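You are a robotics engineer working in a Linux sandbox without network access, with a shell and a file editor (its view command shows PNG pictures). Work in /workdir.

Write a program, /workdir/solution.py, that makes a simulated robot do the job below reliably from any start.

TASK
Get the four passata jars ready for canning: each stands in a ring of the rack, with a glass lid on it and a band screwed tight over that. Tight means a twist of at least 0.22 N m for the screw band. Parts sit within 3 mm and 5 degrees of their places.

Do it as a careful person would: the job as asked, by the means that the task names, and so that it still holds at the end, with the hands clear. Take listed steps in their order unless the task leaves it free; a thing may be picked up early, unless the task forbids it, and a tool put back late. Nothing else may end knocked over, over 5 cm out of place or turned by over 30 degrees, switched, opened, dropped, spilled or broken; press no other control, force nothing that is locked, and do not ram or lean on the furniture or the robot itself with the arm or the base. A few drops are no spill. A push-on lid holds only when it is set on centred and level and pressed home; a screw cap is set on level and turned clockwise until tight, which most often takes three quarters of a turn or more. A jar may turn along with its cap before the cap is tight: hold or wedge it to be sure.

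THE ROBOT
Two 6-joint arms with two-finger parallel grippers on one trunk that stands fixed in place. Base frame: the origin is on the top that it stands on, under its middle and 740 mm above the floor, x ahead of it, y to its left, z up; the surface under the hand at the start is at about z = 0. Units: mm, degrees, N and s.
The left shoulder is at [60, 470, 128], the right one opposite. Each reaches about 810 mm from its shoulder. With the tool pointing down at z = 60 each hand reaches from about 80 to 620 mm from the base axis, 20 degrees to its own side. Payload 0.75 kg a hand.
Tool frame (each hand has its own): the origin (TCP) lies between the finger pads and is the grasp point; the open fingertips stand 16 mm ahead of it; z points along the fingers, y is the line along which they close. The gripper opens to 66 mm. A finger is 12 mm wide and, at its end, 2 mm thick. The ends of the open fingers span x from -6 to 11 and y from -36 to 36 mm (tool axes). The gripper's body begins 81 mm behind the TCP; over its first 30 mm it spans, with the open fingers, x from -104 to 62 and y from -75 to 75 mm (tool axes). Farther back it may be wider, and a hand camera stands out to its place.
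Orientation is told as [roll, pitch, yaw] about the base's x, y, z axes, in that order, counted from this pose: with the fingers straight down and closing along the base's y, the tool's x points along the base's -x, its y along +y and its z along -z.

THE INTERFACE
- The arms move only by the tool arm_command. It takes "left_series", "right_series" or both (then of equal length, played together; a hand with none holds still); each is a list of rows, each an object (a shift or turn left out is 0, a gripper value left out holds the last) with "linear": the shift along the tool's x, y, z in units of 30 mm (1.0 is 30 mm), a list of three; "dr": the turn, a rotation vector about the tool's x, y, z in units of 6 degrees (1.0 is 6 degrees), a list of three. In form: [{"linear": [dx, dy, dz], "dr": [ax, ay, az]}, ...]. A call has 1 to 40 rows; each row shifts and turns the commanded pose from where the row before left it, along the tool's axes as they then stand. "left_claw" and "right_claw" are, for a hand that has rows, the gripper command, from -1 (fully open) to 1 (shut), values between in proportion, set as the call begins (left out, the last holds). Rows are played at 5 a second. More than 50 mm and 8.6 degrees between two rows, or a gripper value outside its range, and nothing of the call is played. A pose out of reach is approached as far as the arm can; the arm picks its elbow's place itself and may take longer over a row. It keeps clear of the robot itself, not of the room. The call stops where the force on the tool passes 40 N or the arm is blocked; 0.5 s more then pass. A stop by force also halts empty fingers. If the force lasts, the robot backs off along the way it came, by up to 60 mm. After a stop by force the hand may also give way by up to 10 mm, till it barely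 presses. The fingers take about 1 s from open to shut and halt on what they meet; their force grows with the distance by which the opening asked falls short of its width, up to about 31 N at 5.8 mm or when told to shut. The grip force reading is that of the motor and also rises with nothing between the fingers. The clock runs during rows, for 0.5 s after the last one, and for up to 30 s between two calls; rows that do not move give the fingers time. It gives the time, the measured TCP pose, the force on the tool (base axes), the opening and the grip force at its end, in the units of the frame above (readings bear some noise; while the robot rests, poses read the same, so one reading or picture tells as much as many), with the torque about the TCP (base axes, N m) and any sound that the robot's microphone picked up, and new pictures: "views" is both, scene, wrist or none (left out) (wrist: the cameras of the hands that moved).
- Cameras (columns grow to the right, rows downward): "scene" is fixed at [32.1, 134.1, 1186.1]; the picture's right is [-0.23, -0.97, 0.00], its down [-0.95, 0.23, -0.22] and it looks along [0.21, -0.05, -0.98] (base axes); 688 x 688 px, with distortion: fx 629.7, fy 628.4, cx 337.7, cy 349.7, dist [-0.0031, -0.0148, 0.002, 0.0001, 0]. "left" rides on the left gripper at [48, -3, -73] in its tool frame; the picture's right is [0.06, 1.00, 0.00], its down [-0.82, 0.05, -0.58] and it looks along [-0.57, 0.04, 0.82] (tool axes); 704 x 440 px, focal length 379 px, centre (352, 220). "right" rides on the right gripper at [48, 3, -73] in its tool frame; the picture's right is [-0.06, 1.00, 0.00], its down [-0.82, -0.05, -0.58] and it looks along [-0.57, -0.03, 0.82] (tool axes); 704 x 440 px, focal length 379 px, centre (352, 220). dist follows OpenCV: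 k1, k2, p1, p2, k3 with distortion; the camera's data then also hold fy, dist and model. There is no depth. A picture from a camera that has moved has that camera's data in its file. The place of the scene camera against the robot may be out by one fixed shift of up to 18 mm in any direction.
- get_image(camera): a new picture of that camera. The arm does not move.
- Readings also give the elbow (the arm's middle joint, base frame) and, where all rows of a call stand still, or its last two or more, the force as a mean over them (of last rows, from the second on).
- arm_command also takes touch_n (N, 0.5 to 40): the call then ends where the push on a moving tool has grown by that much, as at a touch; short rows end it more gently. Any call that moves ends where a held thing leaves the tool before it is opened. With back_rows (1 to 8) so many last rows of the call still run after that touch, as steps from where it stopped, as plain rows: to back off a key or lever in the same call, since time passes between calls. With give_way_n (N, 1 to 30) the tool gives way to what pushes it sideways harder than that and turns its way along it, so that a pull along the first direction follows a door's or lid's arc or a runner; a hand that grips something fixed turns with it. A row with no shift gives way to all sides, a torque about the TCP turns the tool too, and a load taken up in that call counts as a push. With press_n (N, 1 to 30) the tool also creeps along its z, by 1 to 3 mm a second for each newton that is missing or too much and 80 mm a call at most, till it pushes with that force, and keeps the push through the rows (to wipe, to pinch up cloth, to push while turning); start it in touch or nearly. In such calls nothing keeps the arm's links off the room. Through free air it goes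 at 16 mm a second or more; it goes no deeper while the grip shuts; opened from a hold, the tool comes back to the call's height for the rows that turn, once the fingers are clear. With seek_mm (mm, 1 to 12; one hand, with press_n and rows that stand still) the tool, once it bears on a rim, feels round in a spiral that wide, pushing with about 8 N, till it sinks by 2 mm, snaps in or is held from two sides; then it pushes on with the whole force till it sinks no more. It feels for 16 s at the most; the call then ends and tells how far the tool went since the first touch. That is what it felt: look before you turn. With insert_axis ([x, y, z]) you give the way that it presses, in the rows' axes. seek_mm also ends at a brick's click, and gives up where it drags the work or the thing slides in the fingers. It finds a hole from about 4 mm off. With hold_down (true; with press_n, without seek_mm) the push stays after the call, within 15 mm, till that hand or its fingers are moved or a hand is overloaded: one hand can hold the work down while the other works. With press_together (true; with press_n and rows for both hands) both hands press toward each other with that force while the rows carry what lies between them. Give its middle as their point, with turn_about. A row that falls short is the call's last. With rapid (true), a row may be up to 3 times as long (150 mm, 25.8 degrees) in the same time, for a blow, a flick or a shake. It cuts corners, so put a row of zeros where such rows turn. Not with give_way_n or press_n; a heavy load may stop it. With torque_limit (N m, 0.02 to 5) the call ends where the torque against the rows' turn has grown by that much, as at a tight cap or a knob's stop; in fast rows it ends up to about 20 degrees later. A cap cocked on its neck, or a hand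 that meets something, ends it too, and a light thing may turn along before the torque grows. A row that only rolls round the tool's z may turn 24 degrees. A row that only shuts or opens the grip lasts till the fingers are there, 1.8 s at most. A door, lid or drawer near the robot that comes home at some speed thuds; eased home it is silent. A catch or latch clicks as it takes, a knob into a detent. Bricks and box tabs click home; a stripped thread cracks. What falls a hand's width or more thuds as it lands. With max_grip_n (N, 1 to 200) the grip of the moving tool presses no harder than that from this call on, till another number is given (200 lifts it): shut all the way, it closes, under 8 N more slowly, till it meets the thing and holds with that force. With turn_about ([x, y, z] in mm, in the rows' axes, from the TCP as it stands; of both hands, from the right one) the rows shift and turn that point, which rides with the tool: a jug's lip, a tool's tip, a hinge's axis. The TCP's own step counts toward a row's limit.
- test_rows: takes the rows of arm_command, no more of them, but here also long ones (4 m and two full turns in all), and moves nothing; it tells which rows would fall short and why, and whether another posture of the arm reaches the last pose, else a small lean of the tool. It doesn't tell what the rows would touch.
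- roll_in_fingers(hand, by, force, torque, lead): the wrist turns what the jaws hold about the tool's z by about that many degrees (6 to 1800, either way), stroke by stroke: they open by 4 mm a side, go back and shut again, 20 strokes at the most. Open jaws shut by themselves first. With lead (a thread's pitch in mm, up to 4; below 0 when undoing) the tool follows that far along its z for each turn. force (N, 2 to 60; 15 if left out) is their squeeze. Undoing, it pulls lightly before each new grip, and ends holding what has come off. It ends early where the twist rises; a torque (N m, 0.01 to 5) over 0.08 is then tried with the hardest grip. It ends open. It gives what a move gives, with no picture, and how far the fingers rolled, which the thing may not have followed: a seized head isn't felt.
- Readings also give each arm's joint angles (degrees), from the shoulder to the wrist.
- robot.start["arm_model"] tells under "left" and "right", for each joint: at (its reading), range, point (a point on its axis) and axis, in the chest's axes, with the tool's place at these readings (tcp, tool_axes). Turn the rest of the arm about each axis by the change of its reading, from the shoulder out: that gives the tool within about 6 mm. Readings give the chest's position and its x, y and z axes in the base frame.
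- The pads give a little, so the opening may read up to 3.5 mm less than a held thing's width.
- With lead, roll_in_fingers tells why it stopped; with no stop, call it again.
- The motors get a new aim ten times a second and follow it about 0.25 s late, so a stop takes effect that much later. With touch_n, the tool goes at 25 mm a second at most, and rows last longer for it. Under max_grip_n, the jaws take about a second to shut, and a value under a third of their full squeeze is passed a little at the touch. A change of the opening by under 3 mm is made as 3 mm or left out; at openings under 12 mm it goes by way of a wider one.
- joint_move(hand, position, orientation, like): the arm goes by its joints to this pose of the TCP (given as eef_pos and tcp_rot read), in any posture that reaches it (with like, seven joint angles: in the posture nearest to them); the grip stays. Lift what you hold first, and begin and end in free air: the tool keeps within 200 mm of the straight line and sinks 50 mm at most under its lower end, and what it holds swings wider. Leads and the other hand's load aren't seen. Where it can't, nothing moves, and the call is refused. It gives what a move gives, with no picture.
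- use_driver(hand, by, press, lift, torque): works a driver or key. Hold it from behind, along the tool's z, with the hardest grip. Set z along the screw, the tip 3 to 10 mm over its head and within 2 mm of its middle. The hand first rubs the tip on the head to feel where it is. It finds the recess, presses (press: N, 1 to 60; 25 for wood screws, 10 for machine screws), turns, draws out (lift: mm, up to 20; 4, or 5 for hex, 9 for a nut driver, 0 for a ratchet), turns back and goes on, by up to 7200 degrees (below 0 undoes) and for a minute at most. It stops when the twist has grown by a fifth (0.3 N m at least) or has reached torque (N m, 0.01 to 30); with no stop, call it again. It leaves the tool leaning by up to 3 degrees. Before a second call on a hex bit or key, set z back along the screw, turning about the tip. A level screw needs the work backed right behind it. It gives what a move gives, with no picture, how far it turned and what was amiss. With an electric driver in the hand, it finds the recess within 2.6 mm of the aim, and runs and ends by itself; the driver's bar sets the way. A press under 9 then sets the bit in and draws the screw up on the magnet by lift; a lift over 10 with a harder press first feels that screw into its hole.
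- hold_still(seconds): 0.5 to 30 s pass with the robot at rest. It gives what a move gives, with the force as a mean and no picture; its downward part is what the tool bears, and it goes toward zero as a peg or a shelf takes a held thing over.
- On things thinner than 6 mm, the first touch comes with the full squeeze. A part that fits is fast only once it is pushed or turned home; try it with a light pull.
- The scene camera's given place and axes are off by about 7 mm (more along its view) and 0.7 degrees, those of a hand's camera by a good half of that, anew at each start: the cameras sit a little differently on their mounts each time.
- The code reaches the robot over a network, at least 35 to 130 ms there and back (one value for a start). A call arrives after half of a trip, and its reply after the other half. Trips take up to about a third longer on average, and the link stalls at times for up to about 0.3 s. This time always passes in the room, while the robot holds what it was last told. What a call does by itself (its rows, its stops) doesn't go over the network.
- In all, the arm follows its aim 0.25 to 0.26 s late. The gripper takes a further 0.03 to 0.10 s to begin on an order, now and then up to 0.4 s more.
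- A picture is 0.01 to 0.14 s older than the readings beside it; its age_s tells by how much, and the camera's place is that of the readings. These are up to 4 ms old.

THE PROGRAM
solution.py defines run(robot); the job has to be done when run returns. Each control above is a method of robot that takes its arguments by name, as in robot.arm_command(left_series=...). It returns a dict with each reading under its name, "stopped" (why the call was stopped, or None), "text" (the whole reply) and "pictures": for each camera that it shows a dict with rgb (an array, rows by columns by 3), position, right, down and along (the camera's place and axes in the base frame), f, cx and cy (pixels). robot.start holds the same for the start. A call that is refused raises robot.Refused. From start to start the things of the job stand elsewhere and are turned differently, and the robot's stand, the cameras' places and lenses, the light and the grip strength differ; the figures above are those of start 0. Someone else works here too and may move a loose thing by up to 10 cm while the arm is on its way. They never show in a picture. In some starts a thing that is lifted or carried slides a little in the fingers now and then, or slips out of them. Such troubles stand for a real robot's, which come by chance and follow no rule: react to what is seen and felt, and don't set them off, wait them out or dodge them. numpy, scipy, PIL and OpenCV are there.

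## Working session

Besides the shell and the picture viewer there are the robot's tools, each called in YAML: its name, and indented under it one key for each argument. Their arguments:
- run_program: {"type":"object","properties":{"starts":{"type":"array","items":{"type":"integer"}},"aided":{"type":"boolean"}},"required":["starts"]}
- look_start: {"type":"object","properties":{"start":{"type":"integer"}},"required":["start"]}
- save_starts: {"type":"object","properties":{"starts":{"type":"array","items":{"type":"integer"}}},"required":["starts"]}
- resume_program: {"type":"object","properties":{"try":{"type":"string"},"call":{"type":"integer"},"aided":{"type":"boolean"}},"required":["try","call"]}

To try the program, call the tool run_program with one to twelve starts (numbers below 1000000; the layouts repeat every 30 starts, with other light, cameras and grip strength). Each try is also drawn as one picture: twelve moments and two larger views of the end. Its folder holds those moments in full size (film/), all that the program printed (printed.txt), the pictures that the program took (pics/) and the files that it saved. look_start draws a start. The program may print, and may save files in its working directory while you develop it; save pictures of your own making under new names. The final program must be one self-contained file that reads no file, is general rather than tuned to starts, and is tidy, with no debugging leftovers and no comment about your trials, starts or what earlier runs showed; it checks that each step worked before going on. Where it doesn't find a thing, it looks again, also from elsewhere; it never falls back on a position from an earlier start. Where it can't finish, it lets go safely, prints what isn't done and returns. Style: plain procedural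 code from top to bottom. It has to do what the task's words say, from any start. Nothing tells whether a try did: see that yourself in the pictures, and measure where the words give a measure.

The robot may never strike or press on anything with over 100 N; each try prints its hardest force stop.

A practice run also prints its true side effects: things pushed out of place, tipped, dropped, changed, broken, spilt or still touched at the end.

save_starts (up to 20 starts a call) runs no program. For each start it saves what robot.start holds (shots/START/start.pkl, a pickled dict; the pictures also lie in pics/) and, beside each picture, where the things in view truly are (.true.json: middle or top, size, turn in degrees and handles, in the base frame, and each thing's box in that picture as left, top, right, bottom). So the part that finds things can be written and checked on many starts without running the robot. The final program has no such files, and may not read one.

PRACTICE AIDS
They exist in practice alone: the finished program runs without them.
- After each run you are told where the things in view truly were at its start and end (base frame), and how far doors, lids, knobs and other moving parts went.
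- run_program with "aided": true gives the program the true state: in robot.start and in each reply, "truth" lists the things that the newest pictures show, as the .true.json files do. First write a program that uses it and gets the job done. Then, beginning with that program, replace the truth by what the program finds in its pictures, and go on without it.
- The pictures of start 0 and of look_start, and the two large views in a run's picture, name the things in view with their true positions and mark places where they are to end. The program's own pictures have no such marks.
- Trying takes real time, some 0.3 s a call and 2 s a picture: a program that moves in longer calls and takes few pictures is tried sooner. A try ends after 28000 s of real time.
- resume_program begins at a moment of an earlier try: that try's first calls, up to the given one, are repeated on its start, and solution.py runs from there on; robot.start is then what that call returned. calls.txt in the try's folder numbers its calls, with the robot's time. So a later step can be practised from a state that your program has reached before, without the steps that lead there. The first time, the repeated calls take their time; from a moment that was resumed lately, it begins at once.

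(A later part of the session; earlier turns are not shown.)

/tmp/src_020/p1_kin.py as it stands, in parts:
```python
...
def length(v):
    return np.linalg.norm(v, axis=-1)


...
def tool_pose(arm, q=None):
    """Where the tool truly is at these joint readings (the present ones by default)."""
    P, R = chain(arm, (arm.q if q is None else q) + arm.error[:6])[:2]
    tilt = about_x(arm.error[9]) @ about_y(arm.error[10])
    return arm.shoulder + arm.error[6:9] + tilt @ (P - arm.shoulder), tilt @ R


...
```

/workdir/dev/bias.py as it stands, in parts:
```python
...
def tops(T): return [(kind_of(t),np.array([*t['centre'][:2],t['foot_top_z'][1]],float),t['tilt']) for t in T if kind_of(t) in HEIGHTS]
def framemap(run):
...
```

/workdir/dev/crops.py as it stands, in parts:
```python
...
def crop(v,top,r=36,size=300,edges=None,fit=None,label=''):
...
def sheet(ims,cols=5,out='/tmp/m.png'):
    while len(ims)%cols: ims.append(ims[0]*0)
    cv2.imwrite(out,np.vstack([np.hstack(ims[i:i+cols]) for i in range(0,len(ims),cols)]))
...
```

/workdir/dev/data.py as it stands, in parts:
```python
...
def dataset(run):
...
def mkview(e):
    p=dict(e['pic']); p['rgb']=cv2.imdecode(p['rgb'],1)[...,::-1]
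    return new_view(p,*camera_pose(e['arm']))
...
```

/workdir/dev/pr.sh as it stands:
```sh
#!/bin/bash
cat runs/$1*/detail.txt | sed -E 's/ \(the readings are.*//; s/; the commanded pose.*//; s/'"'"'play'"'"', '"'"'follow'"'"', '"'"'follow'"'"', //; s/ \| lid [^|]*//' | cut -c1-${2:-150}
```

```bash
cd /workdir; dev/pr.sh 021_start47 130 | head -32; for s in 49 42 37 50 47; do echo $s; dev/pr.sh 021_start$s 130 | grep -E "measure|hold|unseen|twist" | tail -12; done
```

```text
t 251.6 j4.6 j4.4 j3.7 j2.2 l8.6 l7.5 l7.4 l7.1 b7.5 b7.4 b5.6 b3.6 105
   take l jar lean -0 gap 46.6
   lower 129 jar over 0.0 lean 0.3 off [-2.5, 0.2] Fz -2.1
t 299.0 call 133 placed [160.7, -7.4, 95.0]
   take l lid lean -1 gap 44.1
   lower 154 lid over 5.8 lean 0.9 off [-1.3, 0.0] Fz 10.0
   lower 167 lid over 6.2 lean 0.9 off [-2.0, -0.8] Fz 7.1
   lower 180 lid over 6.4 lean 0.9 off [-2.2, 0.4] Fz 9.3
   lower 193 lid over 6.2 lean 1.2 off [-0.3, -0.6] Fz 9.7
   lower 206 lid over 5.9 lean 1.2 off [-0.2, 1.0] Fz 10.0
Setback: a lid does not go on its jar
   lower 222 lid over -0.1 lean 0.1 off [-1.0, -0.1] Fz 5.6
   found again jar [161.8, -2.3, 95.0] True t 478.6 jar [158, -7, 48] y-58 t0 [0, 95]
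   take l lid lean 0 gap 44.1
   lower 254 lid over 2.1 lean 0.4 off [-1.2, 0.3] Fz 6.4
t 521.5 call 260 lidded [161.0, -6.4, 104.0]
   take r band lean -0 gap 52.3
   lower 280 band over 0.3 lean 0.2 off [-1.2, 0.2] Fz 7.5
t 567.5 call 286 banded [161.1, -5.6, 108.9]
t 676.9 call 325 screwed [157.0, -8.5, 102.7]
   twist True [(0.16, -0.1), (0.33, -0.25), (0.31, -0.26), (0.39, -0.34), (0.38, -0.36)] 6 51.7
   lower 369 band over -0.3 lean 0.8 off [1.2, 0.7] Fz 1.4
t 766.1 call 373 tight [158.3, -8.7, 103.0]
   take l band lean 9 gap 53.1
   lower 402 band over 0.2 lean 0.3 off [-2.5, -0.5] Fz 2.2
t 827.3 call 408 racked [374.5, 30.2, 109.3]
   take l jar lean 0 gap 46.8
   lower 428 jar over -0.4 lean 0.4 off [-1.0, -0.8] Fz -0.7
t 869.8 call 432 placed [144.3, -36.2, 95.0]
   take r lid lean -0 gap 44.5
   lower 452 lid over 3.2 lean 0.5 off [-1.7, 0.3] Fz 12.1
t 916.4 call 458 lidded [143.2, -35.1, 103.8]
49
   twist True [(0.24, -0.24), (0.25, -0.22), (0.29, -0.25), (0.49, -0.38), (0.43, -0.34)] 7 51.7
   twist True [(0.39, -0.29), (0.29, -0.28), (0.26, -0.24), (0.31, -0.25), (0.36, -0.34)] 5 53.4
   twist True [(0.13, -0.05), (0.16, -0.11), (0.3, -0.22), (0.49, -0.44), (0.42, -0.38)] 7 51.7
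   twist True [(-0.02, -0.07), (0.07, -0.04), (0.38, -0.35), (0.29, -0.23), (0.5, -0.42)] 6 51.7
42
   twist True [(-0.21, 0.22), (-0.01, 0.03), (-0.31, 0.31), (-0.5, 0.56), (-0.41, 0.49)] 6 51.8
   measure 298 jar open [275.2, 277.7, 95.4] None
   twist True [(0.03, -0.04), (0.33, -0.26), (0.31, -0.29), (0.36, -0.33), (0.54, -0.48)] 7 51.8
   twist True [(0.21, -0.22), (0.22, -0.2), (0.35, -0.3), (0.54, -0.48), (0.52, -0.46)] 7 51.8
   twist True [(0.05, -0.02), (0.28, -0.25), (0.26, -0.26), (0.5, -0.42), (0.42, -0.37)] 6 51.8
37
   measure 131 lid loose [111.0, -39.0, 16.0] None
   twist True [(-0.19, 0.18), (-0.25, 0.27), (-0.28, 0.31), (-0.3, 0.27), (-0.4, 0.47)] 6 51.8
   measure 376 lid lidded [146.2, -38.2, 104.3] ([-0.3, 0.2], 0.78)
   hold 386 band [-3.5, -0.3, -4.0] 0.7
   twist True [(0.32, -0.26), (0.16, -0.15), (0.3, -0.19), (0.48, -0.45), (0.39, -0.38)] 7 51.7
   measure 578 lid lidded [145.3, -36.2, 104.1] ([-0.1, 0.2], 0.78)
   twist True [(-0.05, -0.01), (0.11, -0.13), (0.25, -0.27), (0.47, -0.36), (0.41, -0.42)] 6 51.8
   measure 771 lid lidded [145.0, -35.9, 103.8] ([0.1, 0.2], 0.82)
   twist True [(0.32, -0.26), (0.36, -0.33), (0.31, -0.29), (0.36, -0.29), (0.35, -0.32)] 6 51.8
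50
   measure 166 lid lidded [146.5, -47.6, 104.1] ([-0.3, -0.1], 0.78)
   twist True [(0.45, -0.4), (0.32, -0.24), (0.54, -0.53)] 3 52.3
   twist True [(0.11, -0.07), (0.47, -0.4), (0.31, -0.27), (0.46, -0.4)] 4 51.9
   hold 557 band [-4.7, 0.6, 0.4] -15.9
   twist True [(0.31, -0.31), (0.26, -0.27), (0.48, -0.49), (0.83, -0.7)] 4 52.6
   measure 719 lid loose [181.9, -443.5, 16.9] ([0.0, -0.0], 0.65)
   measure 721 lid loose [181.8, -443.3, 16.6] ([-0.2, -0.0], 0.72)
   hold 726 lid [0.3, -0.1, 0.7] 14.6
   hold unsure 730 lid
   hold 734 lid [-3.1, -0.1, -0.6] -35.7
47
   twist True [(0.16, -0.1), (0.33, -0.25), (0.31, -0.26), (0.39, -0.34), (0.38, -0.36)] 6 51.7
   twist True [(0.12, -0.15), (0.12, -0.11), (0.31, -0.27), (0.45, -0.42), (0.65, -0.63)] 6 51.7
   measure 668 lid lidded [145.2, -38.2, 104.3] ([-0.2, 0.7], 0.84)
   twist True [(0.1, -0.1), (0.25, -0.21), (0.25, -0.23), (0.47, -0.39), (0.69, -0.61)] 5 51.7
   measure 825 lid loose [258.8, -440.0, 12.8] ([7.6, 0.2], 0.78)
   hold 835 lid [0.0, -0.2, 2.9] -2.9
   twist True [(0.37, -0.28), (0.31, -0.29), (0.44, -0.37), (0.42, -0.45)] 4 51.7
```

```bash
cd /workdir; cat > dev/crop2.py <<'EOF'
import sys; sys.path.insert(0,'/workdir/dev')
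from crops import *
ims=[]
for spec in sys.argv[1:]:
    run,ns=spec.split(':'); D={e['n']:e for e in dataset(run)}; R,t=framemap(run)
    for n in ns.split(','):
        e=D[int(n.rstrip('hm'))]; v=mkview(e); P=tool_pose(e['arm'])[0]
        T=[(k,np.r_[R@p[:2]+t,p[2]],tl) for k,p,tl in tops(e['truth'])]
        ref=P if n.endswith('h') or e['place'] is None else e['place']
        k,top,tl=min(T,key=lambda x:length(x[1]-ref)); ims.append(crop(v,top,label='%s %s %s t%d z%d'%(run[-2:],n,k,tl,top[2])))
sheet(ims)
EOF
python3 dev/crop2.py 021_start50:719,721,726h,730h,734h,557h,166 021_start47:154h,167h,193h,254h,825,835h 021_start45:649,659h
```

```text
(no output)
```

View /tmp/m.png

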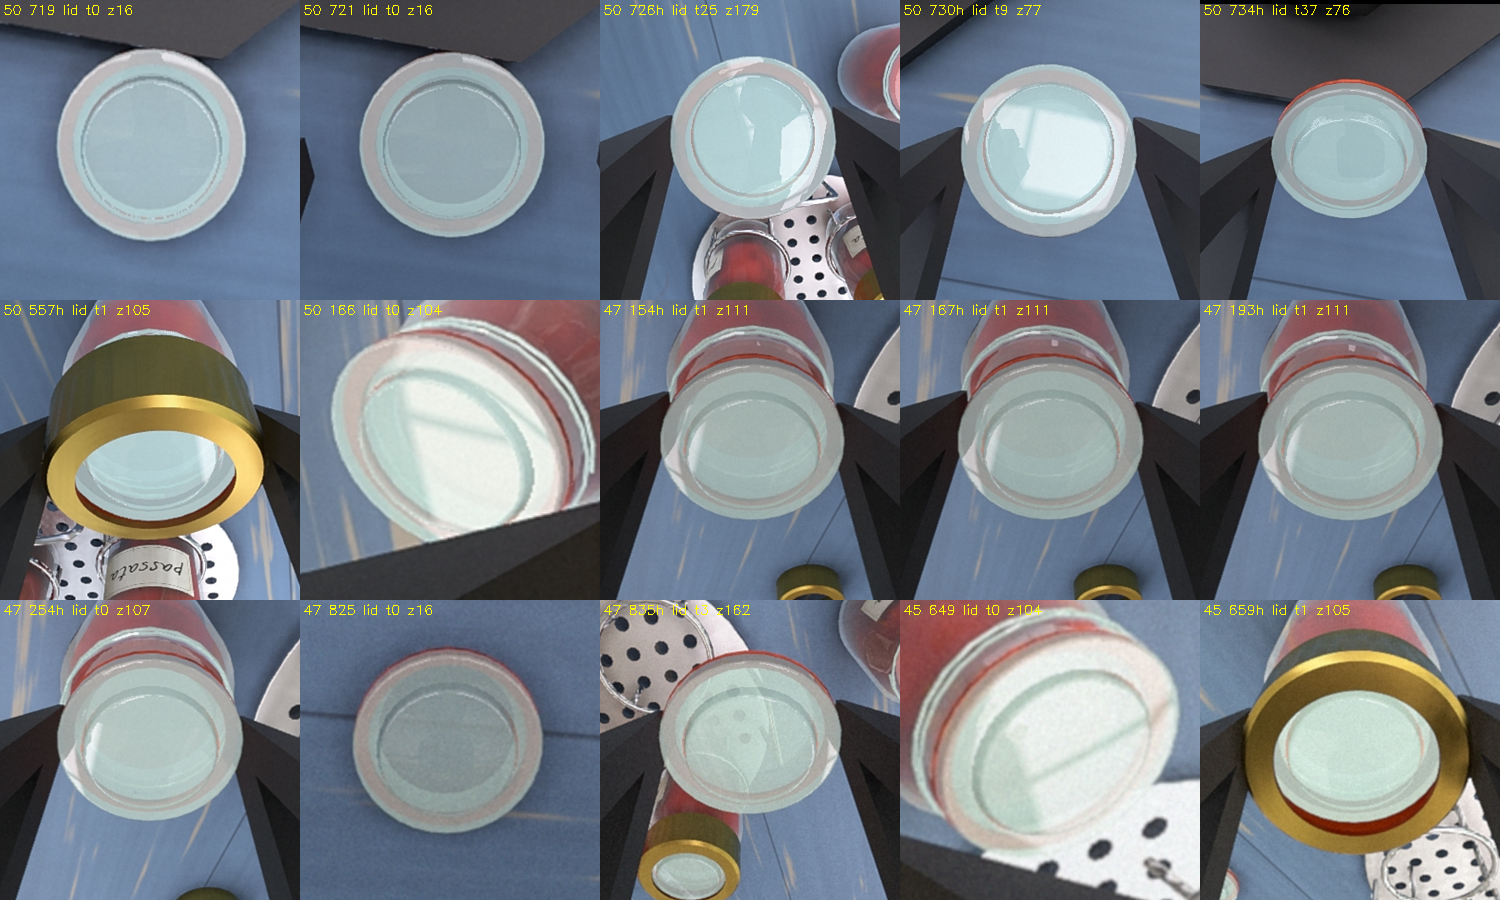

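```bash
cd /workdir; ls; ls dev src; wc -l src/*.py; cat dev/build.sh; cat dev/tail.py
```

```text
__pycache__
dev
pics
runs
shots
solution.py
src
start0
view
dev:
base0.py
bias.py
build.sh
bundle.py
bundle2.py
cal1.pkl
cal1.py
cal2.py
cal3.py
cal4.py
calib.pkl
cover.py
crop2.py
crops.py
data.py
edges.py
edit.py
g1.py
grid.py
harness.py
hull.npy
hull.py
lay.py
lib.py
mk.sh
mont.py
mot0.py
mover.py
off4.py
parts.pkl
plan.py
polar.py
pr.sh
res.py
settle.py
show.py
t1.py
t2.py
t3.py
t4.py
t5.py
t6.py
t7.py
t8.py
t9.py
tail.py
util.py
why.py

src:
p1_kin.py
p2_motion.py
p3_view.py
p4_parts.py
p5_space.py
p6_survey.py
p7_carry.py
p8_job.py
p9_run.py
  136 src/p1_kin.py
  129 src/p2_motion.py
  145 src/p3_view.py
  150 src/p4_parts.py
  211 src/p5_space.py
   62 src/p6_survey.py
  261 src/p7_carry.py
  305 src/p8_job.py
  133 src/p9_run.py
 1532 total
#!/bin/bash
# build.sh            -> clean solution;  build.sh dev < tail -> with harness and tail
cd /workdir; cat src/p*.py > solution.py
if [ "$1" = dev ]; then cat dev/harness.py - >> solution.py; fi
python3 -m py_compile solution.py
def wrapf(name,after=None,before=None):
    f=globals()[name]
    def g(*a,**k):
        if before: before(*a,**k)
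        r=f(*a,**k)
        if after: after(r,*a,**k)
        return r
    globals()[name]=g
def fm(x): return np.round(x,1).tolist()
def _m(r,v,p):
    note(kind=p.kind,place=p.place.copy())
    if r is None or r.share<0.85 or length(r.axis[:2])>2*DEG: print('   measure',DEV.n-1,p.kind,p.stage,fm(p.place),r and (fm(r.axis[:2]/DEG),float(round(r.share,2))))
wrapf('measure',_m)
def _h0(a,v): DEV.h=(a.held.top,a.held.axis)
def _h(r,a,v):
    note(htop=a.held.top,haxis=a.held.axis)
    if a.held.top is DEV.h[0]: print('   hold unsure',DEV.n-1,a.held.part.kind)
    elif length(a.held.top-DEV.h[0])>2.5 or length(a.held.axis-DEV.h[1])>3*DEG: print('   hold',DEV.n-1,a.held.part.kind,fm(a.held.top-DEV.h[0]),'%.1f'%((a.held.axis-DEV.h[1])[0]/DEG))
wrapf('check_hold',_h,_h0)
def _l(r,a,top,R,rise):
    P,R=tool_pose(a); print('   lower',DEV.n-1,a.held.part.kind,'over %.1f lean %.1f'%(r[0],length(r[1])/DEG),'off',fm((R.T@(P+R@a.held.top-top))[:2]),'Fz',DEV.last[a.name+'_contact_force'][2])
wrapf('lower',_l)
wrapf('lift',lambda r,a,by:by==25 and print('   take',a.name[0],a.held.part.kind,'lean %.0f'%(-a.held.axis[0]/DEG),'gap',a.gap))
wrapf('follow_rack',lambda r,v,t:r or print('   rack unseen',DEV.n-1))
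wrapf('find_again',lambda r,arms,t,p:print('   found again',p.kind,fm(p.place),any(q is p for q in t.parts),'t',DEV.time,tstr(truth_near(p.place))),lambda *a:setattr(DEV,'tag','find'))
wrapf('calibrate',None,lambda *a:setattr(DEV,'tag','cal'))
wrapf('survey',lambda r,a,table:print('t',DEV.time,*['%s%.1f'%(p.kind[0],p.score) for p in table.parts],len(table.backdrop)),lambda *a:setattr(DEV,'tag','survey'))
wrapf('advance',lambda r,a,t,jar:print('t',DEV.time,'call',DEV.n,jar.stage,fm(jar.place)),lambda a,t,jar:setattr(DEV,'tag',jar.stage))
_tt=twist_tight
def twist_tight(arm):
    n=len(LOG); r=_tt(arm); print('   twist',r,[(d['right_ft_torque'][2],d['left_ft_torque'][2]) for d in LOG[n:]][-5:],len(LOG)-n,arm.gap); return r
run=guarded(run)
_print=print
def print(*a,**k):
    s=' '.join(map(str,a))
    with open('detail.txt','a') as f: f.write(s+'\n')
    if k or s.startswith(('Setback','While','Not done','  STOP','  REACH','  SOUND','   found')) or 'of 4' in s: _print(s[:150],**k)
```

```bash
cd /workdir; cat src/p1_kin.py src/p2_motion.py
```

```text
"""Closes four passata jars with glass lids and screw bands and stands them in the canning rack.

Each arm first calibrates itself against the holes of the rack. Then every jar is brought to a free
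spot that both arms reach, gets its lid and band, is tightened while the other hand holds it, and is
stood in a ring. Lengths are in mm, forces in N, torques in N m; angles are radians unless named.
"""
from types import SimpleNamespace

import cv2
import numpy as np
from scipy.optimize import least_squares
from scipy.spatial.transform import Rotation

DEG = np.pi / 180
UP = np.array([0.0, 0.0, 1.0])

# The arm: link lengths, joint ranges, and how its soft joints give (per N m) and stick.
UPPER_ARM = np.array([59.55, 0.0, 300.0])
FOREARM = 300.0
HAND = 199.7
WRIST_TO_TOOL = np.array([[0.0, 0, 1], [0, 1, 0], [-1, 0, 0]])
JOINT_MIN = np.array([-165, -98, 22, -165, -98, -168]) * DEG
JOINT_MAX = np.array([165, 68, 172, 165, 120, 168]) * DEG
GIVE = np.array([0.15, 0.15, 0.16, 1.1, 0.7, 0.0]) * DEG
STICK = np.array([0.23, 0.58, 0.45, 0.12, 0.09, 0.32]) * DEG

# How far the arm may differ from its readings: joint zeros, base shift and tilt, camera shift and turn.
ERROR_SPREAD = np.r_[np.array([1, 0.7, 0.7, 3, 2.5, 2]) * DEG, 8, 5, 2, [0.6 * DEG] * 2, [4] * 3, [0.4 * DEG] * 3]


class Trouble(Exception):
    """A step did not work out. Its further arguments are parts that have to be looked for."""


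# ---------------------------------------------------------------- kinematics

def about_x(a):
    return np.array([[1, 0, 0], [0, np.cos(a), -np.sin(a)], [0, np.sin(a), np.cos(a)]])


def about_y(a):
    return np.array([[np.cos(a), 0, np.sin(a)], [0, 1, 0], [-np.sin(a), 0, np.cos(a)]])


def about_z(a):
    return np.array([[np.cos(a), -np.sin(a), 0], [np.sin(a), np.cos(a), 0], [0, 0, 1]])


def turn_matrix(vector):
    return Rotation.from_rotvec(vector).as_matrix()


def turn_vector(matrix):
    return Rotation.from_matrix(matrix).as_rotvec()


def length(v):
    return np.linalg.norm(v, axis=-1)


def wrapped(angle, period=2 * np.pi):
    return (angle + period / 2) % period - period / 2


def at_height(point, z):
    return np.array([point[0], point[1], z], float)


FINGERS_DOWN = np.diag([-1.0, 1.0, -1.0])


def chain(arm, q):
    """Tool place and axes as the robot reckons them, with a point on and the direction of each joint axis."""
    upper = about_z(q[0]) @ about_y(q[1])
    fore = upper @ about_y(q[2] - np.pi / 2) @ about_x(q[3])
    hand = fore @ about_y(q[4]) @ about_x(q[5])
    elbow = arm.shoulder + upper @ UPPER_ARM
    wrist = elbow + fore[:, 0] * FOREARM
    points = np.array([arm.shoulder, arm.shoulder, elbow, wrist, wrist, wrist])
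    axes = np.array([UP, upper[:, 1], upper[:, 1], fore[:, 0], fore[:, 1], hand[:, 0]])
    return wrist + hand[:, 0] * HAND, hand @ WRIST_TO_TOOL, points, axes


def tool_pose(arm, q=None):
    """Where the tool truly is at these joint readings (the present ones by default)."""
    P, R = chain(arm, (arm.q if q is None else q) + arm.error[:6])[:2]
    tilt = about_x(arm.error[9]) @ about_y(arm.error[10])
    return arm.shoulder + arm.error[6:9] + tilt @ (P - arm.shoulder), tilt @ R


def camera_pose(arm, q=None):
    P, R = tool_pose(arm, q)
    return P + R @ (arm.lens + arm.error[11:14]), R @ turn_matrix(arm.error[14:]) @ arm.lens_axes


def joints_for(arm, P, R):
    """Joint readings that truly put the tool at this pose, or None where it is out of reach."""
    tilt = about_x(arm.error[9]) @ about_y(arm.error[10])
    R = tilt.T @ R
    wrist = tilt.T @ (P - arm.shoulder - arm.error[6:9]) - R[:, 2] * HAND
    upper, crook = length(UPPER_ARM), np.arctan2(UPPER_ARM[0], UPPER_ARM[2])
    cosine = (wrist @ wrist - upper ** 2 - FOREARM ** 2) / (2 * upper * FOREARM)
    if abs(cosine) > 1:
        return None
    bend = np.arccos(cosine)
    q0 = np.arctan2(wrist[1], wrist[0])
    q1 = np.arctan2(length(wrist[:2]), wrist[2]) - np.arctan2(FOREARM * np.sin(bend), upper + FOREARM * cosine) - crook
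    q2 = bend + crook
    M = (about_z(q0) @ about_y(q1 + q2 - np.pi / 2)).T @ R @ WRIST_TO_TOOL.T
    side = -1 if M[2, 0] > 0 else 1
    q3 = np.arctan2(side * M[1, 0], -side * M[2, 0])
    q4 = side * np.arccos(np.clip(M[0, 0], -1, 1))
    q5 = np.arctan2(side * M[0, 1], side * M[0, 2])
    q = np.array([q0, q1, q2, q3, q4, q5]) - arm.error[:6]
    return q if np.all((q > JOINT_MIN) & (q < JOINT_MAX)) else None


def heading(arm, P):
    return np.arctan2(P[1] - arm.shoulder[1], P[0] - arm.shoulder[0])


def hand_axes(arm, P, roll=0.0, lean=0.0):
    """Fingers down at P, leaning away from the camera's side, then turned clockwise from the line of the arm."""
    return about_z(heading(arm, P) - roll) @ about_y(-lean) @ FINGERS_DOWN


def joint_loads(arm, q):
    """Torque on each joint from the weight of the arm and from the downward load on its tool."""
    P, R, points, axes = chain(arm, q)
    shoulder, elbow, wrist = points[1:4]
    weights = [(7.8, shoulder + 0.7 * (elbow - shoulder), 2), (7.4, elbow + 0.65 * (wrist - elbow), 3),
               (6.9, wrist + 84 * R[:, 2] - 9 * R[:, 0], 6), (arm.load, P, 6)]
    torque = np.zeros(6)
    for weight, place, carried_by in weights:
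        torque[:carried_by] += np.sum(np.cross(place - points, -weight * UP / 1000) * axes, axis=1)[:carried_by]
    return torque


# ---------------------------------------------------------------- moving

def new_arm(robot, name):
    sign = 1 if name == 'right' else -1
    arm = SimpleNamespace(robot=robot, name=name, sign=sign, shoulder=np.array([60.0, -470 * sign, 128]),
                          error=np.zeros(len(ERROR_SPREAD)), bias=np.zeros(6), load=0.0, command=None,
                          opening=66.0, held=None)
    take_readings(arm, robot.start)
    P, R = chain(arm, arm.q)[:2]
    picture = robot.start['pictures'][name]
    arm.lens = R.T @ (np.array(picture['position']) - P)
    arm.lens_axes = R.T @ picture_axes(picture)
    return arm


def take_readings(arm, reply):
    """Keeps the readings of a reply; the joint angles are refined with the finer reading of the tool's pose."""
    a = np.array(reply[arm.name + '_joint angles']) * DEG
    q = a[[0, 1, 3, 4, 5, 6]] * [arm.sign, 1, 1, arm.sign, 1, arm.sign]
    P, R, points, axes = chain(arm, q)
    read_axes = Rotation.from_euler('xyz', reply[arm.name + '_tcp_rot'], degrees=True).as_matrix() @ FINGERS_DOWN
    slopes = np.vstack([np.cross(axes, P - points).T / 100, axes.T, np.eye(6)])
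    misses = np.r_[(reply[arm.name + '_eef_pos'] - P) / 100, turn_vector(read_axes @ R.T), np.zeros(6)]
    arm.q = q + np.linalg.lstsq(slopes, misses, rcond=None)[0]
    arm.gap = reply[arm.name + '_finger_gap']
    arm.twist = arm.sign * (reply['right_ft_torque'][2] - reply['left_ft_torque'][2]) / 2
    arm.stopped = reply.get('stopped') or ('a pose was out of reach' if 'out of reach' in reply.get('text', '') else None)


def aim_for(arm, q):
    """The joint command under which the soft arm comes to rest at q."""
    return q - GIVE * joint_loads(arm, q) - arm.bias


def swing_to(arm, q):
    """Lets the robot go to q by its joints, after which the pose that rows start from is known."""
    aim = aim_for(arm, q)
    P, R = chain(arm, aim)[:2]
    like = np.insert(aim * [arm.sign, 1, 1, arm.sign, 1, arm.sign], 2, 0) / DEG
    angles = Rotation.from_matrix(R @ FINGERS_DOWN).as_euler('xyz', degrees=True)
    reply = arm.robot.joint_move(hand=arm.name, position=P.tolist(), orientation=angles.tolist(), like=like.tolist())
    take_readings(arm, reply)
    arm.command = (P, R)


def play(arm, aims, **options):
    """Sends joint commands as rows. Returns False where the robot stopped early."""
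    if arm.command is None:
        swing_to(arm, arm.q)
    rows = []
    P, R = arm.command
    for aim in aims:
        to_P, to_R = chain(arm, aim)[:2]
        parts = int(max(length(to_P - P) / 48, length(turn_vector(R.T @ to_R)) / (8.4 * DEG))) + 1
        shift, turn = (to_P - P) / parts, turn_vector(R.T @ to_R) / parts
        for _ in range(parts):
            rows.append({'linear': (R.T @ shift / 30).tolist(), 'dr': (turn / (6 * DEG)).tolist()})
            R = R @ turn_matrix(turn)
        P, R = to_P, to_R
    for first in range(0, len(rows), 40):
        take_readings(arm, arm.robot.arm_command(**{arm.name + '_series': rows[first:first + 40]}, **options))
        if arm.stopped:
            arm.command = None
            return False
    arm.command = (P, R)
    return True


def follow(arm, path, **options):
    """Runs through joint positions, leading each joint by its friction, and comes to rest at the last."""
    aims, before, lead = [], arm.q, np.zeros(6)
    for q in path:
        lead = np.where(abs(q - before) > 1e-4, np.clip((q - before) / 5e-4, -1, 1), lead)
        aims.append(aim_for(arm, q) + STICK * lead)
        before = q
    return play(arm, aims + [aims[-1]] * 2 + [aim_for(arm, path[-1])], **options)


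def eased(steps):
    t = np.linspace(0, 1, int(np.ceil(1.5 * max(steps, 0.5))) + 1)[1:]
    return t * t * (3 - 2 * t)


def joint_path(arm, start, goal, speed=45.0):
    """Even turns of all joints; speed is in mm a row."""
    poses = [chain(arm, start + t * (goal - start)) for t in np.linspace(0, 1, 7)]
    way = sum(length(b[0] - a[0]) for a, b in zip(poses, poses[1:]))
    turn = sum(length(turn_vector(a[1].T @ b[1])) for a, b in zip(poses, poses[1:]))
    return [start + t * (goal - start) for t in eased(max(way / speed, turn / (8 * DEG)))]


def line_path(arm, P, R=None, speed=15.0):
    """A straight line of the tool from where it is; speed is in mm a row."""
    from_P, from_R = tool_pose(arm)
    turn = np.zeros(3) if R is None else turn_vector(R @ from_R.T)
    path = [joints_for(arm, from_P + t * (P - from_P), turn_matrix(t * turn) @ from_R)
            for t in eased(max(length(P - from_P) / speed, length(turn) / (8 * DEG)))]
    if any(q is None for q in path):
        raise Trouble('the %s arm cannot reach %s' % (arm.name, np.round(P)))
    return path


def move(arm, path):
    if not follow(arm, path):
        raise Trouble('the %s arm was stopped: %s' % (arm.name, arm.stopped))


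def step_to(arm, P, R=None, speed=10.0):
    """A straight move through free air, from which it is learnt how far the joints trail. Returns the miss."""
    path = line_path(arm, P, R, speed)
    move(arm, path)
    arm.bias = np.clip(arm.bias + 0.6 * (arm.q - path[-1]), -1.1 * DEG, 1.1 * DEG)
    return length(tool_pose(arm)[0] - P)


def settle(arm, P, R, within=1.5, speed=10.0):
    """Goes to a pose in free air and corrects its place until the readings agree with it."""
    for attempt in range(4):
        if step_to(arm, P, None if attempt else R, speed) < within:
            break


def set_fingers(arm, opening):
    """Opens or shuts the fingers to this width and waits for them."""
    rows = [{'linear': [0, 0, 0], 'dr': [0, 0, 0]}] * (3 + int(abs(opening - arm.gap) / 12))
    take_readings(arm, arm.robot.arm_command(**{arm.name + '_series': rows, arm.name + '_claw': 1 - opening / 33}))
    arm.opening = opening
```

```bash
cd /workdir; cat src/p3_view.py src/p4_parts.py
```

```text
# ---------------------------------------------------------------- pictures

def picture_axes(picture):
    return Rotation.from_matrix(np.column_stack([picture[k] for k in ('right', 'down', 'along')])).as_matrix()


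def new_view(picture, position, axes):
    return SimpleNamespace(rgb=np.asarray(picture['rgb'], np.float32), position=position, axes=axes,
                           focal=picture['f'], centre=np.array([picture['cx'], picture['cy']]) - 0.5)


def hand_view(arm):
    return new_view(arm.robot.get_image(camera=arm.name)['pictures'][arm.name], *camera_pose(arm))


def project(view, points):
    """Pixels of points in the base frame."""
    local = (points - view.position) @ view.axes
    return np.clip(local[..., :2] / np.maximum(local[..., 2:], 1e-3), -1.3, 1.3) * view.focal + view.centre


def sample(image, pixels, outside=0.0):
    """Values of an image at a two-dimensional array of pixels."""
    return cv2.remap(image, pixels.astype(np.float32), None, cv2.INTER_LINEAR, borderValue=[outside] * 4)


def plane_grid(low, high, z, step):
    x, y = np.meshgrid(np.arange(low[0], high[0], step), np.arange(low[1], high[1], step), indexing='ij')
    return np.stack([x, y, np.full(x.shape, float(z))], axis=-1)


def circle(radius, count):
    a = np.linspace(0, 2 * np.pi, count, endpoint=False)
    return radius * np.column_stack([np.cos(a), np.sin(a), np.zeros(count)])


def ring_mean(image, inner, outer, step):
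    """Mean of a top view over a ring round each of its points."""
    n = int(outer / step) + 1
    r = np.hypot(*np.mgrid[-n:n + 1, -n:n + 1]) * step
    kernel = (np.clip((outer - r) / step + 0.5, 0, 1) * np.clip((r - inner) / step + 0.5 + (inner == 0), 0, 1))
    return cv2.filter2D(image, -1, (kernel / kernel.sum()).astype(np.float32), borderType=cv2.BORDER_CONSTANT)


def peaks(score, least, apart):
    """Indices of the local maxima of a score, the best first."""
    tops = np.argwhere((score >= cv2.dilate(score, np.ones((2 * apart + 1,) * 2))) & (score > least))
    return tops[np.argsort(-score[tuple(tops.T)])]


# ---------------------------------------------------------------- the rack

RACK_RADIUS = 102.0
PLATE_TOP = 6.0
HOLE_PITCH = 18.0
RING_PLACES = 46.0 * np.array([[1, 1, 0], [1, -1, 0], [-1, 1, 0], [-1, -1, 0]])


def plate_likeness(view):
    """Near 1 on bright steel, near 0 on the blue table and on the dark robot."""
    red, blue = view.rgb[..., 0], view.rgb[..., 2]
    return np.clip((red - 0.6 * blue) / (0.25 * np.percentile(blue, 75)) - 0.5, 0, 1).astype(np.float32)


def rack_candidates(view):
    """Rough places of bright discs of the rack's size, the likeliest first."""
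    grid = plane_grid((-100, -450), (650, 450), PLATE_TOP, 4)
    plate = sample(plate_likeness(view), project(view, grid))
    score = ring_mean(plate, 0, 95, 4) - 1.5 * ring_mean(plate, 110, 130, 4)
    return [grid[tuple(i)] * [1, 1, 0] for i in peaks(score * (grid[..., 0] < 480), 0.1, 15)[:3]]


def hole_centres(view, near):
    """Centres of dark dots with bright steel all round them, on the plane of the rack's plate."""
    grid = plane_grid(near[:2] - 170, near[:2] + 170, PLATE_TOP, 0.7)
    top = sample(np.ascontiguousarray(view.rgb[..., 0]), project(view, grid))
    rim = np.zeros((21, 21), np.uint8)
    cv2.circle(rim, (10, 10), 10, 1)
    smooth = cv2.GaussianBlur(top, (0, 0), 2.0)
    steel = cv2.erode(smooth, rim)
    contrast = (steel - smooth) / (steel + 30)
    centres = []
    for i, j in peaks(contrast, 0.25, 10):
        window = np.s_[max(i - 9, 0):i + 10, max(j - 9, 0):j + 10]
        weight = np.clip(0.85 * steel[i, j] - top[window], 0, 0.4 * steel[i, j])
        weight *= length(grid[window] - grid[i, j]) < 6.3
        if weight.any():
            centres.append(np.tensordot(weight, grid[window], 2) / weight.sum())
    return np.reshape(centres, (-1, 3))


def grow_lattice(dots, seed, yaw):
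    """Numbers the dots by row and column, spreading out from one of them. Returns the numbers and which fit."""
    steps = dots - dots[seed]
    turned = steps @ about_z(yaw)[:2, :2]
    close = (length(steps) > 0.7 * HOLE_PITCH) & (length(steps) < 1.25 * HOLE_PITCH)
    if close.sum() < 3:
        return turned, np.zeros(len(dots), bool)
    skew = np.angle(np.exp(4j * np.arctan2(turned[close, 1], turned[close, 0])).sum()) / 4
    index = turned @ about_z(skew)[:2, :2] / length(steps[close]).mean()
    for reach in (1.6, 2.4, 3.3, 4.5, 6, 12, 12):
        fits = (length(index - np.round(index)) < 0.27) & (length(index) < reach)
        if fits.sum() < 10:
            terms = np.column_stack([steps, np.ones(len(dots))])
            index = terms @ np.linalg.lstsq(terms[fits], np.round(index[fits]), rcond=None)[0]
        else:
            mapping = cv2.findHomography(steps[fits], np.round(index[fits]), cv2.LMEDS)[0]
            if mapping is None:
                break
            index = cv2.perspectiveTransform(steps[None], mapping)[0]
    return np.round(index), (length(index - np.round(index)) < 0.08) & (length(index) < 11)


def see_rack(view, near, yaw):
    """The rack's middle and axes in the camera's frame, from its grid of holes; None where they don't show."""
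    dots = hole_centres(view, near)
    if len(dots) < 12:
        return None
    seeds = np.argsort(-(length(dots[:, None] - dots) < 2.3 * HOLE_PITCH).sum(axis=1))[:6]
    index, fits = max((grow_lattice(dots[:, :2], seed, yaw) for seed in seeds), key=lambda found: found[1].sum())
    index, pixels = index[fits], project(view, dots[fits])
    if len(np.unique(index, axis=0)) < 12 or np.ptp(index, axis=0).min() < 3:
        return None
    mapping = cv2.findHomography(index, pixels)[0]
    plate, outline = plate_likeness(view), circle(1 / HOLE_PITCH, 90)[None, :, :2]
    choices = []
    for middle in plane_grid(index.max(axis=0) - 5.5, index.min(axis=0) + 6, 0, 1).reshape(-1, 3)[:, :2]:
        inside, outside = (sample(plate, cv2.perspectiveTransform(middle + outline * r, mapping), np.nan)
                           for r in (RACK_RADIUS - 5, RACK_RADIUS + 5))
        choices.append((np.nansum(inside - outside) - 5 * np.sum(length(index - middle) > 5), *middle))
    if not choices or max(choices)[0] < 8:
        return None
    holes = np.column_stack([(index - max(choices)[1:]) * HOLE_PITCH, np.full(len(index), PLATE_TOP)])
    rays = (pixels - view.centre) / view.focal
    turn, shift = turn_vector(view.axes.T @ about_z(yaw)), view.axes.T @ (near - view.position)
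    for _ in range(4):
        _, turn, shift = cv2.solvePnP(holes, rays, np.eye(3), None, turn.copy(), shift.copy(), True)
        miss = length(cv2.projectPoints(holes, turn, shift, np.eye(3), None)[0][:, 0] - rays) * view.focal
        good = miss < max(0.25, 2.2 * np.median(miss))
        holes, rays = holes[good], rays[good]
    if len(holes) < 10 or np.median(miss) > 0.5:
        return None
    return SimpleNamespace(middle=shift.ravel(), axes=turn_matrix(turn.ravel()), holes=len(holes), miss=np.median(miss))


# ---------------------------------------------------------------- the parts

# Each edge is an arc round the part's axis: radius, depth under its top, bearings from the camera's side
# in degrees, the colour that changes there, whether that colour rises (1) or falls (-1) outwards, and
# whether it is the innermost such change rather than the strongest.
EDGES = {'jar': [(20.2, -0.1, (0, 55), 'red', -1, True), (20.2, 13.8, (105, 180), 'red', -1, True)],
         'lid': [(22.3, 8.1, (0, 52), 'red', 1, True), (22.6, 3.1, (85, 180), 'glass', -1, False)],
         'band': [(19.0, -0.1, (0, 75), 'warm', 1, False), (25.9, 0.9, (115, 180), 'warm', -1, False)]}
HEIGHTS = {'jar': 95.0, 'lid': 16.0, 'band': 21.0}
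PART_RADIUS = 28.0

# The height of a jar's top with the lid on, with the band laid on, and with the band screwed down.
LID_ON, BAND_ON, BAND_DOWN = 104.0, 109.0, 103.0


def colours(view):
    """Maps of the colours that tell the parts from the blue table."""
    r, g, b = np.moveaxis(view.rgb, -1, 0)
    return {'red': (r - g) / (r + g + 20), 'gold': 2 * (np.minimum(r, g) - b) / (r + g + 20),
            'blue': (b - r) / (b + r + 20), 'pale': g / 255, 'warm': (r - b) / 255,
            'glass': (5 * g - 2 * r - 2 * b) / 255}


def step_up(image, low, high):
    return np.clip((image - low) / (high - low), 0, 1).astype(np.float32)


def table_likeness(colour):
    """Near 1 where the picture shows the blue table, judged against the table's own hue in it."""
    bluish = colour['blue'][(colour['blue'] > 0.06) & (colour['pale'] > 0.35)]
    hue = np.median(bluish) if bluish.size > 5000 else 0.2
    return step_up(colour['blue'], 0.4 * hue, 0.6 * hue)


def part_evidence(view, low, high, floor, step):
    """For each kind, a top view of how much the picture speaks for (up to 1) or against one standing there."""
    colour = colours(view)
    table = table_likeness(colour)
    light = np.median(colour['pale'][table > 0.9]) if table.mean() > 0.02 else 0.6
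    red, gold = step_up(colour['red'], 0.15, 0.35), step_up(colour['gold'], 0.15, 0.35)
    pale = step_up(colour['pale'] / light, 1.0, 1.15) * (1 - table) * (1 - step_up(colour['gold'], 0.08, 0.16))
    pixels = {z: project(view, plane_grid(low, high, floor + z, step)) for z in (13, 21, 45, 80)}

    def mean(image, z, inner, outer):
        return ring_mean(sample(image, pixels[z]), inner, outer, step)

    def verdict(likeness, around, bare):
        return step_up(likeness, 0.55, 1) * step_up(around, 0.15, 0.4) - step_up(bare, 0.4, 0.8)

    jar = 0.6 * mean(red, 80, 0, 20) + 0.2 * mean(red, 45, 0, 22) + 0.2 * mean(red, 13, 0, 22) \
        - 0.3 * mean(red, 80, 26, 34)
    lid = mean(pale, 13, 0, 22) - mean(pale, 13, 27, 35)
    band = mean(gold, 21, 19, 25) - 0.5 * mean(gold, 21, 0, 16) - 0.5 * mean(gold, 21, 28, 33)
    return {'jar': verdict(jar + 0.15, mean(table, 80, 32, 50), mean(table, 80, 0, 18)),
            'lid': verdict(lid, mean(table, 13, 28, 40), mean(table, 13, 0, 18)),
            'band': verdict(band + 0.15, mean(table, 21, 30, 45), mean(table, 21, 20, 25))}


def spot_parts(views, low, high, floor=0.0, step=3.0):
    """The parts that these pictures show at a floor's height between two corners, the surest first."""
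    evidence = [part_evidence(view, low, high, floor, step) for view in views]
    found = []
    for kind, height in HEIGHTS.items():
        score = sum(e[kind] for e in evidence)
        for index in peaks(score, 0.25, int(30 / step)):
            found.append(SimpleNamespace(kind=kind, place=at_height(low + index * step, floor + height), height=height,
                                         score=score[tuple(index)], stage='open' if kind == 'jar' else 'loose',
                                         lifted=False, ring=None, setbacks=0))
    parts = []
    for part in sorted(found, key=lambda p: -p.score):
        if all(length(part.place[:2] - other.place[:2]) > 35 for other in parts):
            parts.append(part)
    return parts


def arc_directions(view, top, axis, first, last, step):
    """Directions from a part's axis, to both sides, between two bearings from the camera's side."""
    toward = np.cross(axis, np.cross(view.position - top, axis))
    toward /= length(toward)
    a = np.arange(first + step / 2, last, step) * DEG
    a = np.r_[a, -a][:, None]
    return np.cos(a) * toward + np.sin(a) * np.cross(axis, toward)


def edge_scores(view, colour, kind, tops, axis):
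    """For each of these places of a part's top, the share of its arcs that fall on an edge of the right sort."""
    rises = []
    for radius, depth, bearings, name, sense, _ in EDGES[kind]:
        outward = arc_directions(view, tops.mean(axis=0), axis, *bearings, 9)
        inner, outer = (sample(colour[name], project(view, tops[:, None] - depth * axis + outward * r), np.nan)
                        for r in (radius - 0.8, radius + 0.8))
        rises.append(np.nan_to_num(sense * (outer - inner)))
    return step_up(np.hstack(rises), 0.01, 0.12).mean(axis=1)


def edge_points(view, colour, kind, top, axis, width):
    """Rays through the edges near the arcs of a part, with the radius and depth of each one's arc."""
    offsets = np.arange(-width - 1, width + 1, 0.1)
    found = []
    for radius, depth, bearings, name, sense, innermost in EDGES[kind]:
        outward = arc_directions(view, top, axis, *bearings, 4)
        points = top - depth * axis + outward[:, None] * (radius + offsets[:, None])
        profile = cv2.GaussianBlur(sample(colour[name], project(view, points), np.nan), (15, 1), 3)
        rise = np.nan_to_num(sense * (profile[:, 8:] - profile[:, :-8]))[:, 6:-6]
        strong = (rise > 0.45 * rise.max(axis=1, keepdims=True)) & (rise >= cv2.dilate(rise, np.ones((1, 9))))
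        for row, best in enumerate(strong.argmax(axis=1) if innermost else rise.argmax(axis=1)):
            found.append((*(points[row, best + 10] - view.position), radius, depth, rise[row, best] > 0.04))
    return np.array(found)


def fit_edges(view, colour, kind, top, axis):
    """The middle of a part's top and its axis, fitted to its edges, and the share of the edges that agree."""
    across = np.linalg.svd(axis[None])[2][1:]

    def pose(values):
        tilted = axis + values[3:] @ across
        return top + values[:3], tilted / length(tilted)

    def misses(values, points):
        middle, up = pose(values)
        rays, radii, depths = points[:, :3], points[:, 3], points[:, 4]
        along = ((middle - view.position) @ up - depths) / (rays @ up)
        off = length(view.position + rays * along[:, None] - (middle - depths[:, None] * up)) - radii
        return np.r_[off, values[:3] @ axis / 6, values[3:] / (3 * DEG)]

    values = np.zeros(5)
    for width in (2.5, 1.5, 1.0):
        points = edge_points(view, colour, kind, *pose(values), width)
        clear = points[points[:, 5] > 0]
        if len(clear) < 12:
            return SimpleNamespace(top=top, axis=axis, share=0.0)
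        values = least_squares(misses, values, args=(clear,), loss='cauchy', f_scale=0.2 * width,
                               x_scale=[1, 1, 1, 0.03, 0.03], max_nfev=15).x
    middle, up = pose(values)
    return SimpleNamespace(top=middle, axis=up, share=np.sum(abs(misses(values, clear)[:-3]) < 0.35) / len(points))


def fit_part(view, kind, top, shifts, axis=UP, tips=((0, 0, 0),)):
    """Fits a part to a picture, starting from the best of these shifts of its top and turns of its axis."""
    colour, axes = colours(view), turn_matrix(tips) @ axis
    scores = np.array([edge_scores(view, colour, kind, top + shifts, tipped) for tipped in axes])
    scores -= 0.004 * length(shifts) + 0.2 * length(np.array(tips))[:, None]
    i, j = np.unravel_index(scores.argmax(), scores.shape)
    return fit_edges(view, colour, kind, top + shifts[j], axes[i])


def level_shifts(reach, step=1.0):
    return plane_grid((-reach, -reach), (reach + step / 2,) * 2, 0, step).reshape(-1, 3)
```

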